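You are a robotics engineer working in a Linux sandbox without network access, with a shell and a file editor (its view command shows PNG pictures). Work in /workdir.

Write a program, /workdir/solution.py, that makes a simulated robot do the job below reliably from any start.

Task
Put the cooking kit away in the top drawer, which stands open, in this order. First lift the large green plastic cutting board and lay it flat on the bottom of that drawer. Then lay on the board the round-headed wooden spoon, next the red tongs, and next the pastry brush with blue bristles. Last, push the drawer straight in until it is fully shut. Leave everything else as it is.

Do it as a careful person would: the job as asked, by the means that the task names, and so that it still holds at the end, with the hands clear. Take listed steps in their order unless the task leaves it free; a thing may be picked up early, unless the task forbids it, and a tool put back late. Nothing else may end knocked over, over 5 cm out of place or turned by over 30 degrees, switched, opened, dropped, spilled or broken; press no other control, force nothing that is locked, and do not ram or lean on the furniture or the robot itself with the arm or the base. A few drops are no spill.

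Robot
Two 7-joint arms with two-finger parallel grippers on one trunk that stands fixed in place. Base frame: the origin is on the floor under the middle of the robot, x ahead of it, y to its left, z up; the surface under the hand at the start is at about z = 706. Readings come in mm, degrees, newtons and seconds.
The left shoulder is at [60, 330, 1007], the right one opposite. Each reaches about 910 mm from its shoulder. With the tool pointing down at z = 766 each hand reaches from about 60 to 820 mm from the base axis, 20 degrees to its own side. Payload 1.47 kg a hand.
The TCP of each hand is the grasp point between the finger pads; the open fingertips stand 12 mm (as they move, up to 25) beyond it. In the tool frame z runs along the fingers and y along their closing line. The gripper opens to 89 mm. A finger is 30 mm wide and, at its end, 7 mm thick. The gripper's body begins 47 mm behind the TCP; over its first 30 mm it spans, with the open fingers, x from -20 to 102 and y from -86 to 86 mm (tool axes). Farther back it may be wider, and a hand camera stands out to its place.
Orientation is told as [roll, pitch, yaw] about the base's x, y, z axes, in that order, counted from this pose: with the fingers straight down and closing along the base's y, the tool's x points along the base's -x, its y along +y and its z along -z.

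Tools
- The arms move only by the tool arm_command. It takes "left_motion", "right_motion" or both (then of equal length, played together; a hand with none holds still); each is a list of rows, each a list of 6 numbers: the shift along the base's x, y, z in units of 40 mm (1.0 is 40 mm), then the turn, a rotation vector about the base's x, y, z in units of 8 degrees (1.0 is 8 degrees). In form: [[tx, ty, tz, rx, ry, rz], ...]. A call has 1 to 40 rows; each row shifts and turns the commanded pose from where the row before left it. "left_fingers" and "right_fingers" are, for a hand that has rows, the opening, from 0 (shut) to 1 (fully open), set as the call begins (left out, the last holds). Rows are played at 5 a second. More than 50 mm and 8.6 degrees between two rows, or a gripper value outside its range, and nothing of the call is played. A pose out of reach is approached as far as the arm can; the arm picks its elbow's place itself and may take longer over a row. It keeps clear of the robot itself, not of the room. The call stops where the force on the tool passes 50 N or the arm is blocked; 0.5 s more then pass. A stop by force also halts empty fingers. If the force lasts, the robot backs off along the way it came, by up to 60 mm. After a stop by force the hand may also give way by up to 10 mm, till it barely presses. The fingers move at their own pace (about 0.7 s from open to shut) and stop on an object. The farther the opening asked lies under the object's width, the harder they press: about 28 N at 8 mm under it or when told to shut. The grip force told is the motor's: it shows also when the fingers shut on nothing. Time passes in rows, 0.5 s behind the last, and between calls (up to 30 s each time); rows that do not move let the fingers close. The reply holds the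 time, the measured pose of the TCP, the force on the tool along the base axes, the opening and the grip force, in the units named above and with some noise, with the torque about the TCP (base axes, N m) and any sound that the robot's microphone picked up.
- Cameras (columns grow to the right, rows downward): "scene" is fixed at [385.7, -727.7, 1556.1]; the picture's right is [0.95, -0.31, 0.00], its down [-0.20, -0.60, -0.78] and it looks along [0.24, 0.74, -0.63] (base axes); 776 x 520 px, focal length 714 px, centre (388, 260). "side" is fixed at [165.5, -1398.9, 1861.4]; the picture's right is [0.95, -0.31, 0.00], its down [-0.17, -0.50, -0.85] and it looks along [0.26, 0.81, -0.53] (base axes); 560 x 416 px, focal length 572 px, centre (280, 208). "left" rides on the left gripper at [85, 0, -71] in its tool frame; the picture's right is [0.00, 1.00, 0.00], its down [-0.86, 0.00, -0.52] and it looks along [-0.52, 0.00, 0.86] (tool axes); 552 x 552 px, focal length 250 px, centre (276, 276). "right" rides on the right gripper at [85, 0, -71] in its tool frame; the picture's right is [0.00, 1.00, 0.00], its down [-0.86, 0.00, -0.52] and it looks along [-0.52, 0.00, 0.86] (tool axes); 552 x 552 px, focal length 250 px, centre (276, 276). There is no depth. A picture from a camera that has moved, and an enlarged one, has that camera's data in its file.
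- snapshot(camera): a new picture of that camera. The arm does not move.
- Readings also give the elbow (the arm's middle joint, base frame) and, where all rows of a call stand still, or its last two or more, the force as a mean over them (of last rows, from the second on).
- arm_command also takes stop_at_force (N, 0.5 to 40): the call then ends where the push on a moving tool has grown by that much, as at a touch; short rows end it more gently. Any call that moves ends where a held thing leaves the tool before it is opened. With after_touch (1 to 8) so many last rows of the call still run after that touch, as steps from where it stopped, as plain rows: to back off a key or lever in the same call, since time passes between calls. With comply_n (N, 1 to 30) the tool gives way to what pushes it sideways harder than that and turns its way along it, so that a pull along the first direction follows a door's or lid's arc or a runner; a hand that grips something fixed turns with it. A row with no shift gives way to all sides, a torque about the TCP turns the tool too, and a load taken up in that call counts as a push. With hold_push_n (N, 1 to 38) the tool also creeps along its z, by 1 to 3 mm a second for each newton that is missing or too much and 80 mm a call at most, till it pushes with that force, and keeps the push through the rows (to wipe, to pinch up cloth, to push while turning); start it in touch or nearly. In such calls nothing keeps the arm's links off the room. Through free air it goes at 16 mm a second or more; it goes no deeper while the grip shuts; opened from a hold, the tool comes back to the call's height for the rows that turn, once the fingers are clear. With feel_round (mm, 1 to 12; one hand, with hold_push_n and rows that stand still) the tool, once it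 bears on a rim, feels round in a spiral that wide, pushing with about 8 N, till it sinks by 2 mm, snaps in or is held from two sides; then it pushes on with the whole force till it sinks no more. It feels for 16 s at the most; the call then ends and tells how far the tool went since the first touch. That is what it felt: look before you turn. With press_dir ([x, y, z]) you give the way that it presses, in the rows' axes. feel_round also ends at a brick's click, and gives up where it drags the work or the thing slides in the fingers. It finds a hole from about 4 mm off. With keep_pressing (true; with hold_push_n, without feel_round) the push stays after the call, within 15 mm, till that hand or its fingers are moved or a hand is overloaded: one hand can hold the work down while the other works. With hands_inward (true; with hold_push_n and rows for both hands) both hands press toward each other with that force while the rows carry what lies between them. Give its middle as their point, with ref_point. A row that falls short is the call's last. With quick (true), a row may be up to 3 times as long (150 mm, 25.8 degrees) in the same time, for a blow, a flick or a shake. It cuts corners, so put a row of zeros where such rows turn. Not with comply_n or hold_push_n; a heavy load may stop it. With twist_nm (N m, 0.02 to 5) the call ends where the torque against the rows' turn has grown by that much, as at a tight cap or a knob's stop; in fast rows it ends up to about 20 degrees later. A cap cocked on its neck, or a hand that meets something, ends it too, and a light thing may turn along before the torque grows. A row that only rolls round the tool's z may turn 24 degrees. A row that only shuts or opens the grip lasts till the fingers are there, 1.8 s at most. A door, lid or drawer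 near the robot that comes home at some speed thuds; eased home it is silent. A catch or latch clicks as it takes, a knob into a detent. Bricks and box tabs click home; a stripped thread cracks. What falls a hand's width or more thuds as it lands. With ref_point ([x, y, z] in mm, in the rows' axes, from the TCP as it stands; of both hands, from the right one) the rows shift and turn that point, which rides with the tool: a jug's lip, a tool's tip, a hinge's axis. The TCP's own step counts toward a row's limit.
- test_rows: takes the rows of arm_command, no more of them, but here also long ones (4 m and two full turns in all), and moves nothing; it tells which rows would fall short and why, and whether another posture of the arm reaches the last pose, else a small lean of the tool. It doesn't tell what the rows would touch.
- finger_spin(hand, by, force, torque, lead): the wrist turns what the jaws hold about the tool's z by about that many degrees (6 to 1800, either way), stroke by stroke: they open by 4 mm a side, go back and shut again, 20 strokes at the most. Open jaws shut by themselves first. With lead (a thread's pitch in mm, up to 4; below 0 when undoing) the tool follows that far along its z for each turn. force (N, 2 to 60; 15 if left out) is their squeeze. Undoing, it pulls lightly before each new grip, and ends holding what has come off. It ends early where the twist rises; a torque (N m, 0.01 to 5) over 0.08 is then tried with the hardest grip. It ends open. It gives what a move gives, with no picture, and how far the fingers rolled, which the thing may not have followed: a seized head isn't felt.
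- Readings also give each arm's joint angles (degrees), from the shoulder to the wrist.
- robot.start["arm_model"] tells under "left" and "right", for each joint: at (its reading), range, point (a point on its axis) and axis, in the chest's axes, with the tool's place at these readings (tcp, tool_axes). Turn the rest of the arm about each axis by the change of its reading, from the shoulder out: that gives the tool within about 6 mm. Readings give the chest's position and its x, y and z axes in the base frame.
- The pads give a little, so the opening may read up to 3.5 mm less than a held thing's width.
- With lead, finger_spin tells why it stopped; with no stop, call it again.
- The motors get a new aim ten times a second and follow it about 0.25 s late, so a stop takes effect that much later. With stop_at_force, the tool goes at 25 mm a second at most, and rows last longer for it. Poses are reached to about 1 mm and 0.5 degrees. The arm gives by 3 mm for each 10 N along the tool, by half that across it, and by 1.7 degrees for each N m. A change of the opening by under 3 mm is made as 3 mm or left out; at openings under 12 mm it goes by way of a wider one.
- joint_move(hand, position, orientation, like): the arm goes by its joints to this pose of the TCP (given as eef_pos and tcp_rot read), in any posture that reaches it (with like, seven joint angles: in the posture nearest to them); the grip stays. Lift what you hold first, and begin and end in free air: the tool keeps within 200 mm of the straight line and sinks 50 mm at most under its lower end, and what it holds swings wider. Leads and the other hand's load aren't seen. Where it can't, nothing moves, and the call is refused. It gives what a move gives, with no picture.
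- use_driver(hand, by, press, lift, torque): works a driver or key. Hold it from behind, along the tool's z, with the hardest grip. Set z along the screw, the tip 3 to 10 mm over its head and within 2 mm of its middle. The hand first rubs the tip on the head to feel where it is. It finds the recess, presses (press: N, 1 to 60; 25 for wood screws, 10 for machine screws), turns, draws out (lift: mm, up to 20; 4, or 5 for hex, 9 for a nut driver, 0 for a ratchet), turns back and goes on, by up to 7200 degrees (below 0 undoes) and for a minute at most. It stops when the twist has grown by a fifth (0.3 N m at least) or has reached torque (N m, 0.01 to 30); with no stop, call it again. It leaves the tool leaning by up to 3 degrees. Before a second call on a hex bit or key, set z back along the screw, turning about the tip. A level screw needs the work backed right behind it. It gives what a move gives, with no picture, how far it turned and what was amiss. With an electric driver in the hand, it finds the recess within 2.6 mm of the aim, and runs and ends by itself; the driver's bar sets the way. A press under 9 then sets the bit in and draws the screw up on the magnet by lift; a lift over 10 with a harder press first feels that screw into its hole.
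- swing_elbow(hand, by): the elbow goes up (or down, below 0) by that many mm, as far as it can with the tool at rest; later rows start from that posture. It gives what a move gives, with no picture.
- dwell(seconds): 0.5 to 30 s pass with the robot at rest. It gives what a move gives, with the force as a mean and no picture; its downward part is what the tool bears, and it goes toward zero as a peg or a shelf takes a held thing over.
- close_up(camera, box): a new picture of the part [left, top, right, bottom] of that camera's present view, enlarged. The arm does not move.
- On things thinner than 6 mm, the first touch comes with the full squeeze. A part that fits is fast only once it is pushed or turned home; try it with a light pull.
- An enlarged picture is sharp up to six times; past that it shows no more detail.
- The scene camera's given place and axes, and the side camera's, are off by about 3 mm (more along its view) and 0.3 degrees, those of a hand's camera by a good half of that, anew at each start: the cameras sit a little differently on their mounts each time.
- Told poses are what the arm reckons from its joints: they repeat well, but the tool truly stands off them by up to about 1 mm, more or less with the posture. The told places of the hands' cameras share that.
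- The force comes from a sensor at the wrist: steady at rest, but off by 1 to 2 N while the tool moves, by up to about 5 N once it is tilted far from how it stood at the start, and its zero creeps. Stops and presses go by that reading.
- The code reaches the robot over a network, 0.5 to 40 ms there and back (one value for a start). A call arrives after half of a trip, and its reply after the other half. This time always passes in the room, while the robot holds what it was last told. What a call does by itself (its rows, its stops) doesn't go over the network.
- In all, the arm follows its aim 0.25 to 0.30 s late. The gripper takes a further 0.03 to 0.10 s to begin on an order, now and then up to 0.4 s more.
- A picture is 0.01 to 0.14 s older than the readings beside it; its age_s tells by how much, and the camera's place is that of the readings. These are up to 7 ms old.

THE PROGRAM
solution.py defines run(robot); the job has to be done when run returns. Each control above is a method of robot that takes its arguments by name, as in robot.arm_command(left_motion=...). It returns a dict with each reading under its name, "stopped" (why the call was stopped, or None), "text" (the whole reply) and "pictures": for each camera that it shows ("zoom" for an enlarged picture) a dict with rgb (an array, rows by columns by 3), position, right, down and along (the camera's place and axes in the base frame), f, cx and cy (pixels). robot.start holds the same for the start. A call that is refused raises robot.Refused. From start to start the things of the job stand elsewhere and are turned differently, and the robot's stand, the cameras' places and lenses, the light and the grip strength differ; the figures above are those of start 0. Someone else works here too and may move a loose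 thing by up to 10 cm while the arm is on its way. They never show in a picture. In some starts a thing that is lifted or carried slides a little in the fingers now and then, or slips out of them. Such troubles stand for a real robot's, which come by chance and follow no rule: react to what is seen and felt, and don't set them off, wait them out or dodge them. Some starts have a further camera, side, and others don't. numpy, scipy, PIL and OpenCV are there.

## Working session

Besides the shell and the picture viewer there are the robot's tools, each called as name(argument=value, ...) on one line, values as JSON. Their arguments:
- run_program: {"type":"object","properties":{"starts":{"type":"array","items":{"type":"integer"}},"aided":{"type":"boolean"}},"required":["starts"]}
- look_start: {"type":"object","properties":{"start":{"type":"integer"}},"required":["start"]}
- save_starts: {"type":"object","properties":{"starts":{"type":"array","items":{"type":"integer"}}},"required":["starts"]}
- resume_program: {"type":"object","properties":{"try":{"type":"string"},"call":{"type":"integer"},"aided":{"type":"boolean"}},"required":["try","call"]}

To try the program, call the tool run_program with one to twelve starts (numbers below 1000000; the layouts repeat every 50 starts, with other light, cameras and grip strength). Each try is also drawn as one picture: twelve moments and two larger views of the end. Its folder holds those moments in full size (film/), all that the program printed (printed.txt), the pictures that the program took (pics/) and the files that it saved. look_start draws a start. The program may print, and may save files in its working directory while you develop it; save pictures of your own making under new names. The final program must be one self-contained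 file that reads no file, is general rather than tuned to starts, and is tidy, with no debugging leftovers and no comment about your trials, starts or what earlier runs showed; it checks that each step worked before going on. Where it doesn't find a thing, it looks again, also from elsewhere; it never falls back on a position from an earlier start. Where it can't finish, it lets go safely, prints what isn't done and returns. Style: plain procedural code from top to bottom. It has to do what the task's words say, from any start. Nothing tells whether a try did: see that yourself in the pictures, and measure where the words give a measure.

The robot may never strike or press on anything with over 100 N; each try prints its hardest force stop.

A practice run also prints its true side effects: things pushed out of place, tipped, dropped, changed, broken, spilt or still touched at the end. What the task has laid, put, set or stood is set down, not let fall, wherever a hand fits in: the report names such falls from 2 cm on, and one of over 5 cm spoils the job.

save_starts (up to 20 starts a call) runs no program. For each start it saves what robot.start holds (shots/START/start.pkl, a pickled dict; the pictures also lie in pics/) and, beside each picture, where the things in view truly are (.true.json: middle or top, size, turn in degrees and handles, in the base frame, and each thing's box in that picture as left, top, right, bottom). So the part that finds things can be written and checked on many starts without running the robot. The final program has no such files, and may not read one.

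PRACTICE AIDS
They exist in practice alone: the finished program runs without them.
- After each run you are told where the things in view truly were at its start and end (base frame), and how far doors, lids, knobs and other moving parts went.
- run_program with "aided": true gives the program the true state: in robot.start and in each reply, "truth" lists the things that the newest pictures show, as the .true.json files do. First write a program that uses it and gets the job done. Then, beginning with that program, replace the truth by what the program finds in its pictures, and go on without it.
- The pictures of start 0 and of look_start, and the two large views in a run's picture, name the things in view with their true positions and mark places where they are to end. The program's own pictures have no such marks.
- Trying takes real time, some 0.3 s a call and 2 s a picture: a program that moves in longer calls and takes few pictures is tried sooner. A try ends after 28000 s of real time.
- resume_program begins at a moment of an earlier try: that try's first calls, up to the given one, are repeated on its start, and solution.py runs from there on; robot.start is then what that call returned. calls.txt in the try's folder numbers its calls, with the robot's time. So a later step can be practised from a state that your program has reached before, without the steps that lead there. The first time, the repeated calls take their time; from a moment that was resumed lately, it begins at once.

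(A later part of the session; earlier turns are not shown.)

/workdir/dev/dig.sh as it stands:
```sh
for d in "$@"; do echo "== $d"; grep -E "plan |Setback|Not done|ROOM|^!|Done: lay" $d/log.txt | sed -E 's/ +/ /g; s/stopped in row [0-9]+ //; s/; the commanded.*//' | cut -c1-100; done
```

run_program(starts=[25,35,38,16,18,22,29,31,32,37,11,20], aided=true)

```text
start 25: the program ran to its end; ended at 286 s after 144 calls; force stops 0; side effects: none; picture: runs/044_start25/film.png
truly, at the start (base frame, mm): plastic board middle [870.0, 260.0, 917.0], turned -90.0 degrees; top linen unit drawer inside top [513.0, 151.0, 706.0], turned -90.0 degrees; wooden spoon middle [873.0, 79.0, 858.0], turned -5.0 degrees; tongs middle [825.0, -25.0, 865.0], turned 0.0 degrees; pastry brush middle [757.0, -152.0, 856.0], turned 13.0 degrees; top linen unit drawer middle [445.0, 151.0, 725.0], slid to 450.0 (shut 0.0, open 495.0)
truly, at the end (base frame, mm): plastic board middle [981.0, 148.0, 711.0], turned -90.0 degrees; wooden spoon middle [1035.0, 140.0, 724.0], turned 91.0 degrees; tongs middle [941.0, 158.0, 731.0], turned 90.0 degrees; pastry brush middle [880.0, 141.0, 722.0], turned 89.0 degrees; top linen unit drawer middle [895.0, 151.0, 725.0], slid to -0.0 (shut 0.0, open 495.0)
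truly, parts that move: top linen unit drawer slides from 0 (shut) to 495 (open) mm: 450 at the start, -0 to 450 on the way, -0 at the end; second linen unit drawer slides from 0 (shut) to 495 (open) mm: 0 at the start, 0 to 0 on the way, 0 at the end
Setback: the spoon has moved.

start 35: the program ran to its end; ended at 370 s after 178 calls; force stops 0; side effects: none; picture: runs/044_start35/film.png
truly, at the start (base frame, mm): plastic board middle [870.0, 60.0, 917.0], turned -90.0 degrees; top linen unit drawer inside top [513.0, -49.0, 706.0], turned -90.0 degrees; wooden spoon middle [860.0, -170.0, 858.0], turned 0.0 degrees; tongs middle [921.0, -93.0, 865.0], turned 173.0 degrees; pastry brush middle [742.0, -303.0, 856.0], turned -17.0 degrees; top linen unit drawer middle [445.0, -49.0, 725.0], slid to 450.0 (shut 0.0, open 495.0)
truly, at the end (base frame, mm): plastic board middle [993.0, -54.0, 711.0], turned -90.0 degrees; wooden spoon middle [1047.0, -57.0, 724.0], turned -90.0 degrees; tongs middle [957.0, -45.0, 731.0], turned 90.0 degrees; pastry brush middle [901.0, -53.0, 722.0], turned -94.0 degrees; top linen unit drawer middle [895.0, -49.0, 725.0], slid to -0.0 (shut 0.0, open 495.0)
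truly, parts that move: top linen unit drawer slides from 0 (shut) to 495 (open) mm: 450 at the start, -0 to 450 on the way, -0 at the end; soap dispenser pump slides from 0 (shut) to 13 (open) mm: -0 at the start, -0 to -0 on the way, -0 at the end; second linen unit drawer slides from 0 (shut) to 495 (open) mm: 0 at the start, 0 to 0 on the way, 0 at the end; third linen unit drawer slides from 0 (shut) to 495 (open) mm: 0 at the start, 0 to 0 on the way, 0 at the end
Setback: the right hand fell short of its aim.
Setback: the right hand fell short of its aim.

start 38: the program ran to its end; ended at 350 s after 180 calls; force stops 0; side effects: none; picture: runs/044_start38/film.png
truly, at the start (base frame, mm): plastic board middle [941.0, -290.0, 917.0], turned -135.0 degrees; top linen unit drawer inside top [611.0, -114.0, 706.0], turned -135.0 degrees; wooden spoon middle [958.0, -492.0, 858.0], turned -141.0 degrees; tongs middle [746.0, -379.0, 865.0], turned 104.0 degrees; pastry brush middle [600.0, -481.0, 856.0], turned 114.0 degrees; top linen unit drawer middle [563.0, -67.0, 725.0], slid to 450.0 (shut 0.0, open 495.0); glass tumbler middle [515.0, -611.0, 901.0], turned -135.0 degrees; glass tumbler middle [459.0, -676.0, 901.0], turned -135.0 degrees
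truly, at the end (base frame, mm): plastic board middle [948.0, -461.0, 711.0], turned -135.0 degrees; wooden spoon middle [983.0, -504.0, 724.0], turned -135.0 degrees; tongs middle [938.0, -464.0, 731.0], turned -134.0 degrees; pastry brush middle [886.0, -391.0, 722.0], turned -138.0 degrees; top linen unit drawer middle [881.0, -385.0, 725.0], slid to -0.0 (shut 0.0, open 495.0); glass tumbler middle [515.0, -611.0, 901.0], turned -135.0 degrees
truly, parts that move: top linen unit drawer slides from 0 (shut) to 495 (open) mm: 450 at the start, -0 to 450 on the way, -0 at the end; soap dispenser pump slides from 0 (shut) to 13 (open) mm: -0 at the start, -0 to -0 on the way, -0 at the end; second linen unit drawer slides from 0 (shut) to 495 (open) mm: 0 at the start, 0 to 0 on the way, 0 at the end; third linen unit drawer slides from 0 (shut) to 495 (open) mm: 0 at the start, 0 to 0 on the way, 0 at the end

start 16: the program ran to its end; ended at 725 s after 298 calls; force stops 0; side effects: none; picture: runs/044_start16/film.png
truly, at the start (base frame, mm): plastic board middle [920.0, 110.0, 917.0], turned -90.0 degrees; top linen unit drawer inside top [563.0, 1.0, 706.0], turned -90.0 degrees; wooden spoon middle [1103.0, -91.0, 858.0], turned -8.0 degrees; tongs middle [949.0, -200.0, 865.0], turned 176.0 degrees; pastry brush middle [800.0, -293.0, 856.0], turned 15.0 degrees; top linen unit drawer middle [495.0, 1.0, 725.0], slid to 450.0 (shut 0.0, open 495.0)
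truly, at the end (base frame, mm): plastic board middle [571.0, -1.0, 711.0], turned -91.0 degrees; top linen unit drawer inside top [563.0, 1.0, 706.0], turned -90.0 degrees; wooden spoon middle [1087.0, -107.0, 858.0], turned -2.0 degrees; tongs middle [910.0, 99.0, 923.0], turned 166.0 degrees; pastry brush middle [798.0, -287.0, 856.0], turned 19.0 degrees; top linen unit drawer middle [496.0, 1.0, 725.0], slid to 449.9 (shut 0.0, open 495.0)
truly, parts that move: top linen unit drawer slides from 0 (shut) to 495 (open) mm: 450 at the start, 449.9 to 450 on the way, 449.9 at the end; second linen unit drawer slides from 0 (shut) to 495 (open) mm: 0 at the start, 0 to 0 on the way, 0 at the end; soap dispenser pump slides from 0 (shut) to 13 (open) mm: -0 at the start, -0 to -0 on the way, -0 at the end
Setback: the fingers missed the spoon.
Setback: the spoon can't be got at from here.
Setback: the fingers missed the spoon.
Setback: the spoon can't be got at from here.
Setback: the spoon can't be got at from here.
Setback: the spoon can't be got at from here.
Setback: the spoon can't be got at from here.
Not done: lay the spoon on the board; lay the tongs on the board; lay the brush on the board; see that all lie

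start 18: the program ran to its end; ended at 495 s after 220 calls; force stops 0; side effects: none; picture: runs/044_start18/film.png
truly, at the start (base frame, mm): plastic board middle [870.0, 60.0, 917.0], turned -90.0 degrees; top linen unit drawer inside top [513.0, -49.0, 706.0], turned -90.0 degrees; wooden spoon middle [1080.0, -76.0, 858.0], turned 103.0 degrees; tongs middle [817.0, -238.0, 865.0], turned -176.0 degrees; pastry brush middle [790.0, -300.0, 857.0], turned 0.0 degrees; top linen unit drawer middle [445.0, -49.0, 725.0], slid to 450.0 (shut 0.0, open 495.0)
truly, at the end (base frame, mm): plastic board middle [984.0, -47.0, 711.0], turned -91.0 degrees; wooden spoon middle [1044.0, -47.0, 724.0], turned 90.0 degrees; tongs middle [980.0, -26.0, 731.0], turned -91.0 degrees; pastry brush middle [894.0, -42.0, 722.0], turned -91.0 degrees; top linen unit drawer middle [895.0, -49.0, 725.0], slid to -0.0 (shut 0.0, open 495.0)
truly, parts that move: top linen unit drawer slides from 0 (shut) to 495 (open) mm: 450 at the start, -0 to 450 on the way, -0 at the end; soap dispenser pump slides from 0 (shut) to 13 (open) mm: -0 at the start, -0 to -0 on the way, -0 at the end; second linen unit drawer slides from 0 (shut) to 495 (open) mm: 0 at the start, 0 to 0 on the way, 0 at the end

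start 22: the program ran to its end; ended at 545 s after 262 calls; force stops 0; side effects: towel was pushed out of place; picture: runs/044_start22/film.png
truly, at the start (base frame, mm): plastic board middle [870.0, 10.0, 917.0], turned -90.0 degrees; top linen unit drawer inside top [513.0, -99.0, 706.0], turned -90.0 degrees; wooden spoon middle [1064.0, -189.0, 858.0], turned 110.0 degrees; tongs middle [694.0, -174.0, 865.0], turned 93.0 degrees; pastry brush middle [790.0, -350.0, 857.0], turned 0.0 degrees; top linen unit drawer middle [445.0, -99.0, 725.0], slid to 450.0 (shut 0.0, open 495.0)
truly, at the end (base frame, mm): plastic board middle [629.0, -107.0, 711.0], turned -90.0 degrees; top linen unit drawer inside top [513.0, -99.0, 706.0], turned -90.0 degrees; wooden spoon middle [600.0, -109.0, 724.0], turned 90.0 degrees; tongs middle [559.0, -127.0, 731.0], turned -90.0 degrees; pastry brush middle [733.0, -346.0, 856.0], turned 0.0 degrees; top linen unit drawer middle [446.0, -99.0, 725.0], slid to 449.7 (shut 0.0, open 495.0)
truly, parts that move: top linen unit drawer slides from 0 (shut) to 495 (open) mm: 450 at the start, 449.7 to 450 on the way, 449.7 at the end; second linen unit drawer slides from 0 (shut) to 495 (open) mm: 0 at the start, 0 to 0 on the way, 0 at the end; soap dispenser pump slides from 0 (shut) to 13 (open) mm: -0 at the start, -0 to -0 on the way, -0 at the end; third linen unit drawer slides from 0 (shut) to 495 (open) mm: 0 at the start, 0 to 0 on the way, 0 at the end
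Setback: the right hand fell short of its aim.
Setback: the right hand fell short of its aim.
Setback: neither arm can reach the brush.
Setback: neither arm can reach the brush.
Setback: neither arm can reach the brush.
Setback: neither arm can reach the brush.
Setback: neither arm can reach the brush.
Setback: neither arm can reach the brush.
Setback: neither arm can reach the brush.
Setback: neither arm can reach the brush.
Setback: neither arm can reach the brush.
Setback: neither arm can reach the brush.
Setback: neither arm can reach the brush.
Not done: lay the brush on the board; see that all lies in its place; shut the drawer.

start 29: the program ran to its end; ended at 291 s after 139 calls; force stops 0; side effects: none; picture: runs/044_start29/film.png
truly, at the start (base frame, mm): plastic board middle [870.0, 60.0, 917.0], turned -90.0 degrees; top linen unit drawer inside top [513.0, -49.0, 706.0], turned -90.0 degrees; wooden spoon middle [852.0, -152.0, 858.0], turned 1.0 degrees; tongs middle [825.0, -226.0, 865.0], turned 0.0 degrees; pastry brush middle [790.0, -300.0, 857.0], turned 0.0 degrees; top linen unit drawer middle [445.0, -49.0, 725.0], slid to 450.0 (shut 0.0, open 495.0)
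truly, at the end (base frame, mm): plastic board middle [990.0, -45.0, 711.0], turned -90.0 degrees; wooden spoon middle [1051.0, -44.0, 724.0], turned -90.0 degrees; tongs middle [988.0, -57.0, 731.0], turned -92.0 degrees; pastry brush middle [901.0, -40.0, 722.0], turned -90.0 degrees; top linen unit drawer middle [895.0, -49.0, 725.0], slid to -0.0 (shut 0.0, open 495.0)
truly, parts that move: top linen unit drawer slides from 0 (shut) to 495 (open) mm: 450 at the start, -0 to 450 on the way, -0 at the end; soap dispenser pump slides from 0 (shut) to 13 (open) mm: -0 at the start, -0 to -0 on the way, -0 at the end; second linen unit drawer slides from 0 (shut) to 495 (open) mm: 0 at the start, 0 to 0 on the way, 0 at the end
Setback: the fingers met something above the spoon.

start 31: the program ran to its end; ended at 285 s after 143 calls; force stops 0; side effects: none; picture: runs/044_start31/film.png
truly, at the start (base frame, mm): plastic board middle [870.0, 10.0, 917.0], turned -90.0 degrees; top linen unit drawer inside top [513.0, -99.0, 706.0], turned -90.0 degrees; wooden spoon middle [856.0, -183.0, 858.0], turned -178.0 degrees; tongs middle [825.0, -276.0, 865.0], turned 0.0 degrees; pastry brush middle [790.0, -350.0, 857.0], turned 0.0 degrees; top linen unit drawer middle [445.0, -99.0, 725.0], slid to 450.0 (shut 0.0, open 495.0)
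truly, at the end (base frame, mm): plastic board middle [982.0, -97.0, 711.0], turned -90.0 degrees; wooden spoon middle [1028.0, -99.0, 724.0], turned 90.0 degrees; tongs middle [965.0, -105.0, 731.0], turned -90.0 degrees; pastry brush middle [880.0, -93.0, 722.0], turned -89.0 degrees; top linen unit drawer middle [895.0, -99.0, 725.0], slid to -0.0 (shut 0.0, open 495.0)
truly, parts that move: top linen unit drawer slides from 0 (shut) to 495 (open) mm: 450 at the start, -0 to 450 on the way, -0 at the end; soap dispenser pump slides from 0 (shut) to 13 (open) mm: -0 at the start, -0 to -0 on the way, -0 at the end; second linen unit drawer slides from 0 (shut) to 495 (open) mm: 0 at the start, 0 to 0 on the way, 0 at the end
Setback: the spoon has moved.

start 32: the program ran to its end; ended at 325 s after 164 calls; force stops 0; side effects: none; picture: runs/044_start32/film.png
truly, at the start (base frame, mm): plastic board middle [870.0, 60.0, 917.0], turned -90.0 degrees; top linen unit drawer inside top [513.0, -49.0, 706.0], turned -90.0 degrees; wooden spoon middle [860.0, -111.0, 858.0], turned -175.0 degrees; tongs middle [769.0, -201.0, 862.0], turned -5.0 degrees; pastry brush middle [790.0, -300.0, 857.0], turned 0.0 degrees; top linen unit drawer middle [445.0, -49.0, 725.0], slid to 450.0 (shut 0.0, open 495.0)
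truly, at the end (base frame, mm): plastic board middle [988.0, -50.0, 711.0], turned -90.0 degrees; wooden spoon middle [1040.0, -56.0, 724.0], turned 91.0 degrees; tongs middle [981.0, -61.0, 731.0], turned -90.0 degrees; pastry brush middle [895.0, -47.0, 722.0], turned -89.0 degrees; top linen unit drawer middle [895.0, -49.0, 725.0], slid to -0.0 (shut 0.0, open 495.0)
truly, parts that move: top linen unit drawer slides from 0 (shut) to 495 (open) mm: 450 at the start, -0 to 450 on the way, -0 at the end; soap dispenser pump slides from 0 (shut) to 13 (open) mm: -0 at the start, -0 to -0 on the way, -0 at the end; second linen unit drawer slides from 0 (shut) to 495 (open) mm: 0 at the start, 0 to 0 on the way, 0 at the end; third linen unit drawer slides from 0 (shut) to 495 (open) mm: 0 at the start, 0 to 0 on the way, 0 at the end
Setback: the fingers met something above the spoon.
Setback: stopped in row 16 (right hand): the held thing left the tool; the commanded pose is now the measured

start 37: the program ran to its end; ended at 273 s after 131 calls; force stops 0; side effects: none; picture: runs/044_start37/film.png
truly, at the start (base frame, mm): plastic board middle [870.0, 160.0, 917.0], turned -90.0 degrees; top linen unit drawer inside top [513.0, 51.0, 706.0], turned -90.0 degrees; wooden spoon middle [820.0, -30.0, 858.0], turned -170.0 degrees; tongs middle [825.0, -125.0, 865.0], turned 0.0 degrees; pastry brush middle [790.0, -200.0, 857.0], turned 0.0 degrees; top linen unit drawer middle [445.0, 51.0, 725.0], slid to 450.0 (shut 0.0, open 495.0)
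truly, at the end (base frame, mm): plastic board middle [990.0, 49.0, 711.0], turned -90.0 degrees; wooden spoon middle [1042.0, 60.0, 724.0], turned -91.0 degrees; tongs middle [979.0, 41.0, 731.0], turned -88.0 degrees; pastry brush middle [892.0, 56.0, 722.0], turned -87.0 degrees; top linen unit drawer middle [895.0, 51.0, 725.0], slid to -0.0 (shut 0.0, open 495.0)
truly, parts that move: top linen unit drawer slides from 0 (shut) to 495 (open) mm: 450 at the start, -0 to 450 on the way, -0 at the end; second linen unit drawer slides from 0 (shut) to 495 (open) mm: 0 at the start, 0 to 0 on the way, 0 at the end

start 11: the program crashed; ended at 197 s after 114 calls; force stops 0; side effects: none; picture: runs/044_start11/film.png
truly, at the start (base frame, mm): plastic board middle [941.0, -290.0, 917.0], turned -135.0 degrees; top linen unit drawer inside top [611.0, -114.0, 706.0], turned -135.0 degrees; wooden spoon middle [868.0, -464.0, 858.0], turned -52.0 degrees; tongs middle [707.0, -460.0, 865.0], turned -45.0 degrees; pastry brush middle [630.0, -488.0, 857.0], turned -45.0 degrees; top linen unit drawer middle [563.0, -67.0, 725.0], slid to 450.0 (shut 0.0, open 495.0); glass tumbler middle [515.0, -611.0, 901.0], turned -135.0 degrees; glass tumbler middle [459.0, -676.0, 901.0], turned -135.0 degrees; tall white cup middle [687.0, -637.0, 909.0], turned -135.0 degrees; wire draining rack middle [568.0, -738.0, 853.0], turned -135.0 degrees
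truly, at the end (base frame, mm): plastic board middle [623.0, -90.0, 711.0], turned -122.0 degrees; top linen unit drawer inside top [613.0, -116.0, 706.0], turned -135.0 degrees; wooden spoon middle [670.0, -115.0, 724.0], turned 58.0 degrees; tongs middle [603.0, -91.0, 731.0], turned -119.0 degrees; pastry brush middle [630.0, -488.0, 857.0], turned -45.0 degrees; top linen unit drawer middle [565.0, -68.0, 725.0], slid to 447.6 (shut 0.0, open 495.0)
truly, parts that move: top linen unit drawer slides from 0 (shut) to 495 (open) mm: 450 at the start, 447.6 to 450 on the way, 447.6 at the end; soap dispenser pump slides from 0 (shut) to 13 (open) mm: -0 at the start, -0 to -0 on the way, -0 at the end; second linen unit drawer slides from 0 (shut) to 495 (open) mm: 0 at the start, 0 to 0 on the way, 0 at the end
Setback: stopped in row 25 (right hand): the held thing left the tool; the commanded pose is now the measured 
Setback: stopped in row 16 (right hand): the held thing left the tool; the commanded pose is now the measured 
solution.py:1496: RuntimeWarning: invalid value encountered in arccos
  print('   plan',f.__name__[5:],name,round(time.time()-t0,1),p and (p['hand'],n,round((p['spot']-job['places'][n][:3])@heading(job['places'][n][3])),round(np.degrees(np.arccos(-p['course'][2][2,2]))),str(p['goal'][:4]) if f.__name__=='plan_carry' else str((p['course'][9]-p['course'][8] if 'tip' in p else p['course'][3]-p['course'][2])[:2,3]),round(p['total'])));return p
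Traceback (most recent call last):
  File "solution.py", line 1501, in run
    _run(_Log(robot))
    ~~~~^^^^^^^^^^^^^
  File "solution.py", line 1440, in run
    if do_step(job, left[0]):
       ~~~~~~~^^^^^^^^^^^^^^
  File "solution.py", line 1427, in do_step
    return stow_utensil(job, step)
  File "solution.py", line 1355, in stow_utensil
    plan, planner, action = choose(job, name)
                            ~~~~~~^^^^^^^^^^^
  File "solution.py", line 1345, in choose
    plan = plan_carry(job, name)
  File "solution.py", line 1496, in g
    print('   plan',f.__name__[5:],name,round(time.time()-t0,1),p and (p['hand'],n,round((p['spot']-job['places'][n][:3])@heading(job['places'][n][3])),round(np.degrees(np.arccos(-p['course'][2][2,2]))),str(p['goal'][:4]) if f.__name__=='plan_carry' else str((p['course'][9]-p['course'][8] if 'tip' in p else p['course'][3]-p['course'][2])[:2,3]),round(p['total'])));return p
                                                                                                                                                        ~~~~~^^^^^^^^^^^^^^^^^^^^^^^^^^^^^^^^^^^^^^^^^^^^^
ValueError: cannot convert float NaN to integer

start 20: the program ran to its end; ended at 295 s after 147 calls; force stops 0; side effects: none; picture: runs/044_start20/film.png
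truly, at the start (base frame, mm): plastic board middle [941.0, -360.0, 917.0], turned -135.0 degrees; top linen unit drawer inside top [611.0, -185.0, 706.0], turned -135.0 degrees; wooden spoon middle [771.0, -516.0, 858.0], turned -45.0 degrees; tongs middle [828.0, -689.0, 865.0], turned 133.0 degrees; pastry brush middle [551.0, -575.0, 856.0], turned 141.0 degrees; top linen unit drawer middle [563.0, -137.0, 725.0], slid to 450.0 (shut 0.0, open 495.0); glass tumbler middle [515.0, -682.0, 901.0], turned -135.0 degrees; glass tumbler middle [459.0, -747.0, 901.0], turned -135.0 degrees
truly, at the end (base frame, mm): plastic board middle [940.0, -519.0, 711.0], turned -134.0 degrees; wooden spoon middle [983.0, -550.0, 724.0], turned -134.0 degrees; tongs middle [925.0, -522.0, 731.0], turned -134.0 degrees; pastry brush middle [874.0, -449.0, 722.0], turned -134.0 degrees; top linen unit drawer middle [881.0, -456.0, 725.0], slid to -0.0 (shut 0.0, open 495.0)
truly, parts that move: top linen unit drawer slides from 0 (shut) to 495 (open) mm: 450 at the start, -0 to 450 on the way, -0 at the end; soap dispenser pump slides from 0 (shut) to 13 (open) mm: -0 at the start, -0 to -0 on the way, -0 at the end; second linen unit drawer slides from 0 (shut) to 495 (open) mm: 0 at the start, 0 to 0 on the way, 0 at the end; third linen unit drawer slides from 0 (shut) to 495 (open) mm: 0 at the start, 0 to 0 on the way, 0 at the end
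Setback: the fingers didn't close on the board alone.
```

```bash
cd /workdir; sh dev/dig.sh runs/044_start16 runs/044_start22 runs/044_start11 runs/044_start35 runs/044_start20 runs/044_start32 runs/044_start29
```

```text
== runs/044_start16
ROOM err [-7.5 -1. ] -0.1 -434.0
Done: lay the board in the drawer.
 plan carry spoon 0.8 None
 plan drag spoon 0.1 None
 plan rake spoon 38.4 ('right', 'tongs', -48, 60, '[-96.2 -96.2]', -77)
 plan rake spoon 22.1 ('right', 'tongs', -47, 60, '[-96.2 -96.2]', -73)
 plan carry spoon 0.7 None
 plan drag spoon 0.1 None
 plan rake spoon 17.3 ('left', 'tongs', -32, 60, '[-96.2 -96.2]', -76)
 plan rake spoon 6.2 ('left', 'tongs', -13, 60, '[-96.2 -96.2]', -75)
 plan carry spoon 1.2 ('right', 'spoon', -140, 60, '[100. -90. 850. 21.8]', 118)
 plan drag spoon 0.2 ('right', 'spoon', -138, 68, '[-115. 0.]', 53)
 plan carry spoon 0.7 ('right', 'spoon', -140, 61, '[100. -90. 850. 21.8]', 164)
Setback: the fingers missed the spoon.
 plan carry spoon 0.4 None
 plan drag spoon 0.1 None
 plan rake spoon 9.6 ('left', 'tongs', -139, 60, '[-117.8 68. ]', -55)
 plan rake spoon 5.7 ('left', 'tongs', -138, 60, '[-117.8 68. ]', -53)
 plan carry spoon 1.5 ('right', 'spoon', -140, 60, '[ 160. -210. 850. 5.3]', 94)
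 plan drag spoon 0.3 ('right', 'spoon', -138, 68, '[-111.1 -29.8]', 52)
 plan carry spoon 0.5 None
Setback: the spoon can't be got at from here.
 plan carry spoon 1.4 ('right', 'spoon', -140, 60, '[ 130. -240. 850. 5.4]', 116)
 plan drag spoon 0.2 ('right', 'spoon', -138, 68, '[-111.1 -29.8]', 75)
 plan carry spoon 0.8 ('right', 'spoon', -140, 60, '[ 130. -240. 850. 5.4]', 153)
Setback: the fingers missed the spoon.
 plan carry spoon 0.4 None
 plan drag spoon 0.1 None
 plan rake spoon 10.1 ('left', 'tongs', -189, 60, '[-48. -83.1]', -41)
 plan rake spoon 5.0 ('left', 'tongs', -191, 60, '[-48. -83.1]', -41)
 plan carry spoon 0.5 None
 plan drag spoon 0.1 None
 plan rake spoon 8.7 ('right', 'brush', 266, 60, '[-117.8 68. ]', -51)
 plan rake spoon 4.2 ('right', 'brush', 260, 60, '[-117.8 68. ]', -51)
 plan carry spoon 0.9 ('right', 'spoon', -140, 61, '[ 130. -150. 850. 12.8]', 145)
 plan drag spoon 0.3 ('right', 'spoon', -138, 68, '[-99.6 -57.5]', 64)
 plan carry spoon 0.4 None
Setback: the spoon can't be got at from here.
 plan carry spoon 0.8 ('right', 'spoon', -140, 61, '[ 130. -150. 850. 12.8]', 165)
 plan drag spoon 0.2 ('right', 'spoon', -138, 68, '[-99.6 -57.5]', 84)
 plan carry spoon 0.4 None
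Setback: the spoon can't be got at from here.
 plan carry spoon 1.0 ('right', 'spoon', -140, 61, '[ 130. -150. 850. 12.8]', 186)
 plan drag spoon 0.2 ('right', 'spoon', -138, 68, '[-99.6 -57.5]', 106)
 plan carry spoon 0.4 None
Setback: the spoon can't be got at from here.
 plan carry spoon 1.0 ('right', 'spoon', -140, 61, '[ 130. -150. 850. 12.8]', 205)
 plan drag spoon 0.3 ('right', 'spoon', -138, 68, '[-99.6 -57.5]', 124)
 plan carry spoon 0.5 None
Setback: the spoon can't be got at from here.
Not done: lay the spoon on the board; lay the tongs on the board; lay the brush on the board; see th
== runs/044_start22
ROOM err [-3.4 -6.7] 0.31 -437.0
Done: lay the board in the drawer.
 plan carry spoon 0.8 None
 plan drag spoon 0.1 None
 plan rake spoon 12.0 ('right', 'tongs', 41, 50, '[-117.8 -68. ]', -80)
 plan rake spoon 21.8 ('right', 'tongs', 31, 50, '[-117.8 -68. ]', -82)
 plan carry spoon 0.4 None
 plan drag spoon 0.9 ('right', 'spoon', 138, 55, '[-111.1 -29.8]', -25)
 plan drag spoon 0.4 ('right', 'spoon', 138, 55, '[-111.1 -29.8]', -24)
 plan carry spoon 2.6 ('right', 'spoon', 40, 41, '[-57.2 -10.1 716.5 89.8]', 121)
 plan drag spoon 3.2 ('right', 'spoon', 138, 20, '[-99.6 57.5]', -40)
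 plan drag spoon 1.4 ('right', 'spoon', 138, 20, '[-99.6 57.5]', -32)
 plan carry spoon 3.1 ('right', 'spoon', 40, 15, '[-68.7 -10.3 716.5 90.1]', 106)
 plan drag spoon 2.3 ('right', 'spoon', 138, 20, '[-72.4 -19.4]', -27)
 plan drag spoon 2.4 ('right', 'spoon', 138, 20, '[-72.4 -19.4]', -25)
 plan carry spoon 1.9 ('right', 'spoon', 40, 15, '[-68.7 -10. 716.5 90.1]', 101)
 plan drag spoon 1.2 ('right', 'spoon', -113, 20, '[19.4 72.4]', -4)
 plan carry spoon 1.2 ('right', 'spoon', 40, 15, '[-67.5 -1. 716.5 89.4]', 104)
Done: lay the spoon on the board.
 plan carry tongs 1.5 ('right', 'tongs', -85, 30, '[-123. -9.3 716.5 -90.2]', 88)
 plan drag tongs 1.7 ('left', 'tongs', -58, 40, '[-111.1 -29.8]', -32)
 plan drag tongs 1.4 ('left', 'tongs', -59, 40, '[-111.1 -29.8]', -30)
 plan carry tongs 1.3 ('right', 'tongs', -85, 30, '[-122.5 -9. 716.5 -90.5]', 88)
 plan drag tongs 1.6 ('left', 'tongs', -88, 40, '[-111.1 -29.8]', -32)
 plan drag tongs 1.2 ('left', 'tongs', -88, 40, '[-111.1 -29.8]', -30)
 plan carry tongs 1.3 ('right', 'tongs', -55, 30, '[-122.4 -9.2 716.5 -90.5]', 75)
 plan drag tongs 1.9 ('right', 'tongs', -88, 20, '[-81.3 -81.3]', -36)
 plan drag tongs 1.3 ('right', 'tongs', -88, 20, '[-81.3 -81.3]', -34)
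Setback: the right hand fell short of its aim.
 plan carry tongs 1.4 ('right', 'tongs', -55, 30, '[-123. -10.3 716.5 -90.1]', 75)
 plan drag tongs 1.9 ('right', 'tongs', -126, 20, '[-81.3 -81.3]', -36)
 plan drag tongs 1.3 ('right', 'tongs', -126, 20, '[-81.3 -81.3]', -34)
Setback: the right hand fell short of its aim.
 plan carry tongs 1.6 ('right', 'tongs', -55, 30, '[-123. -9.7 716.5 -90.1]', 75)
 plan drag tongs 2.3 ('left', 'tongs', -58, 40, '[-81.3 -81.3]', -31)
 plan carry tongs 0.5 ('right', 'tongs', -40, 30, '[-123. -9.7 716.5 -90.1]', 75)
Done: lay the tongs on the board.
 plan carry brush 1.3 ('right', 'brush', 10, 30, '[ 70. -240. 850. -0.]', -2)
 plan carry brush 0.6 ('right', 'brush', 10, 30, '[ 70. -240. 850. 0.1]', 1)
 plan carry brush 0.4 None
 plan drag brush 0.7 None
 plan rake brush 0.0 None
Setback: neither arm can reach the brush.
 plan carry brush 0.4 None
 plan drag brush 0.7 None
 plan rake brush 0.0 None
Setback: neither arm can reach the brush.
 plan carry brush 0.4 None
 plan drag brush 0.7 None
 plan rake brush 0.0 None
Setback: neither arm can reach the brush.
 plan carry brush 0.4 None
 plan drag brush 0.6 None
 plan rake brush 0.0 None
Setback: neither arm can reach the brush.
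 plan carry brush 0.4 None
 plan drag brush 0.7 None
 plan rake brush 0.0 None
Setback: neither arm can reach the brush.
 plan carry brush 0.4 None
 plan drag brush 0.7 None
 plan rake brush 0.0 None
Setback: neither arm can reach the brush.
 plan carry brush 0.4 None
 plan drag brush 0.6 None
 plan rake brush 0.0 None
Setback: neither arm can reach the brush.
 plan carry brush 0.4 None
 plan drag brush 0.6 None
 plan rake brush 0.0 None
Setback: neither arm can reach the brush.
 plan carry brush 0.4 None
 plan drag brush 0.6 None
 plan rake brush 0.0 None
Setback: neither arm can reach the brush.
 plan carry brush 0.4 None
 plan drag brush 0.7 None
 plan rake brush 0.0 None
Setback: neither arm can reach the brush.
 plan carry brush 0.4 None
 plan drag brush 0.6 None
 plan rake brush 0.0 None
Setback: neither arm can reach the brush.
Not done: lay the brush on the board; see that all lies in its place; shut the drawer.
== runs/044_start11
ROOM err [-1.3 1.8] 0.02 -438.0
Setback: (right hand): the held thing left the tool
Done: lay the board in the drawer.
 plan carry spoon 1.8 ('right', 'spoon', -5, 40, '[-118.3 41.5 716.5 102.8]', 47)
 plan carry spoon 1.9 ('right', 'spoon', -5, 40, '[-122.7 40.5 716.5 102.9]', 53)
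Setback: (right hand): the held thing left the tool
 plan carry spoon 4.6 ('right', 'spoon', 40, 15, '[-111.8 33.3 716.5 102.2]', 6)
 plan carry spoon 0.9 ('right', 'spoon', 40, 15, '[-113.5 35. 716.5 102.4]', 6)
Done: lay the spoon on the board.
 plan carry tongs 1.7 ('right', 'tongs', -25, 15, '[-193.9 24.3 716.5 -77.4]', 5)
 plan carry tongs 0.7 ('right', 'tongs', -25, 15, '[-195.8 20.2 716.5 -75.3]', 7)
Done: lay the tongs on the board.
== runs/044_start35
ROOM err [-2.6 -8.2] -0.04 -436.0
Done: lay the board in the drawer.
 plan carry spoon 2.0 ('right', 'spoon', 40, 40, '[-73.4 2.3 716.5 -90.3]', 31)
 plan carry spoon 0.7 ('right', 'spoon', 40, 40, '[-73.4 2.3 716.5 -90.3]', 35)
Done: lay the spoon on the board.
 plan carry tongs 0.9 None
 plan drag tongs 6.2 ('right', 'tongs', 126, 40, '[-99.6 -57.5]', -48)
 plan drag tongs 1.9 ('right', 'tongs', 126, 40, '[-99.6 -57.5]', -47)
Setback: the right hand fell short of its aim.
 plan carry tongs 0.7 None
 plan drag tongs 5.0 ('right', 'tongs', 96, 40, '[-99.6 -57.5]', -48)
 plan drag tongs 1.4 ('right', 'tongs', 96, 40, '[-99.6 -57.5]', -47)
Setback: the right hand fell short of its aim.
 plan carry tongs 0.3 None
 plan drag tongs 2.0 ('right', 'tongs', 30, 68, '[-99.6 -57.5]', -43)
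 plan drag tongs 0.7 ('right', 'tongs', 30, 68, '[-99.6 -57.5]', -40)
 plan carry tongs 0.2 None
 plan drag tongs 1.3 ('right', 'tongs', 30, 68, '[-99.6 -57.5]', -32)
 plan drag tongs 2.8 ('right', 'tongs', 30, 68, '[-99.6 -57.5]', -16)
 plan carry tongs 1.9 ('right', 'tongs', -25, 50, '[-150.8 2.7 716.5 89.6]', 21)
 plan carry tongs 0.8 ('right', 'tongs', -25, 50, '[-150.2 2.2 716.5 89.5]', 27)
Done: lay the tongs on the board.
 plan carry brush 1.7 ('right', 'brush', 10, 15, '[-223.1 3.1 716.5 -90.4]', 4)
 plan carry brush 0.6 ('right', 'brush', 10, 15, '[-222. 2.2 716.5 -90.3]', 5)
Done: lay the brush on the board.
== runs/044_start20
ROOM err [-0.6 2.4] 0.28 -439.0
Setback: the fingers didn't close on the board alone.
Done: lay the board in the drawer.
 plan carry spoon 4.6 ('right', 'spoon', 40, 30, '[-88.4 -2.3 716.5 -89.4]', 22)
 plan carry spoon 2.1 ('right', 'spoon', 40, 30, '[-88.1 -1.9 716.5 -89.3]', 23)
Done: lay the spoon on the board.
 plan carry tongs 3.6 ('right', 'tongs', 5, 50, '[-166.2 -3.2 716.5 -89.4]', 56)
 plan carry tongs 4.0 ('right', 'tongs', 20, 50, '[-165.9 -2.7 716.5 -89.4]', 90)
Done: lay the tongs on the board.
 plan carry brush 2.6 ('right', 'brush', 25, 15, '[-238.2 -3.9 716.5 -89.4]', 11)
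 plan carry brush 1.6 ('right', 'brush', 25, 15, '[-236.7 -4.3 716.5 -89.6]', 17)
Done: lay the brush on the board.
== runs/044_start32
ROOM err [-0.9 -2.2] 0.2 -436.0
Done: lay the board in the drawer.
 plan carry spoon 5.9 ('right', 'spoon', 40, 30, '[-79.9 -0.6 716.5 90. ]', 19)
 plan carry spoon 1.1 ('right', 'spoon', 40, 30, '[-78.8 -3.1 716.5 90.2]', 20)
Setback: the fingers met something above the spoon.
 plan carry spoon 6.2 ('right', 'spoon', 70, 30, '[-80.1 -0.6 716.5 90. ]', 31)
 plan carry spoon 0.7 ('right', 'spoon', 70, 30, '[-78.8 -3.2 716.5 90.2]', 31)
Setback: (right hand): the held thing left the tool
 plan carry spoon 2.7 ('right', 'spoon', 40, 15, '[-80.9 1.5 716.5 90.1]', 12)
 plan carry spoon 0.7 ('right', 'spoon', 40, 15, '[-83.3 -3.7 716.5 90.2]', 12)
Done: lay the spoon on the board.
 plan carry tongs 5.1 ('right', 'tongs', -25, 15, '[-157.8 -0.7 716.5 -89.9]', 4)
 plan carry tongs 2.5 ('right', 'tongs', -25, 15, '[-157.3 -1.1 716.5 -90.4]', 5)
Done: lay the tongs on the board.
 plan carry brush 1.9 ('right', 'brush', -20, 15, '[-229.8 -0.8 716.5 -90. ]', 12)
 plan carry brush 0.6 ('right', 'brush', -20, 15, '[-228.5 -0.3 716.5 -89.8]', 12)
Done: lay the brush on the board.
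== runs/044_start29
ROOM err [-1. -0.] -0.01 -439.0
Done: lay the board in the drawer.
 plan carry spoon 5.7 ('right', 'spoon', 25, 40, '[-73.8 7.1 716.5 -90.1]', 31)
 plan carry spoon 1.2 ('right', 'spoon', 25, 40, '[-71.9 5.2 716.5 -90.3]', 34)
Setback: the fingers met something above the spoon.
 plan carry spoon 6.7 ('right', 'spoon', -5, 40, '[-74.1 6.7 716.5 -90.2]', 47)
 plan carry spoon 0.9 ('right', 'spoon', -5, 40, '[-72. 5.4 716.5 -90.3]', 47)
Done: lay the spoon on the board.
 plan carry tongs 2.8 ('right', 'tongs', -25, 15, '[-152.2 7.3 716.5 -90. ]', 7)
 plan carry tongs 1.4 ('right', 'tongs', -25, 15, '[-150. 4.2 716.5 -90.4]', 8)
Done: lay the tongs on the board.
 plan carry brush 3.6 ('right', 'brush', -20, 15, '[-224.1 7.3 716.5 -90. ]', 12)
 plan carry brush 0.7 ('right', 'brush', -20, 15, '[-222. 4.8 716.5 -89.9]', 13)
Done: lay the brush on the board.
```

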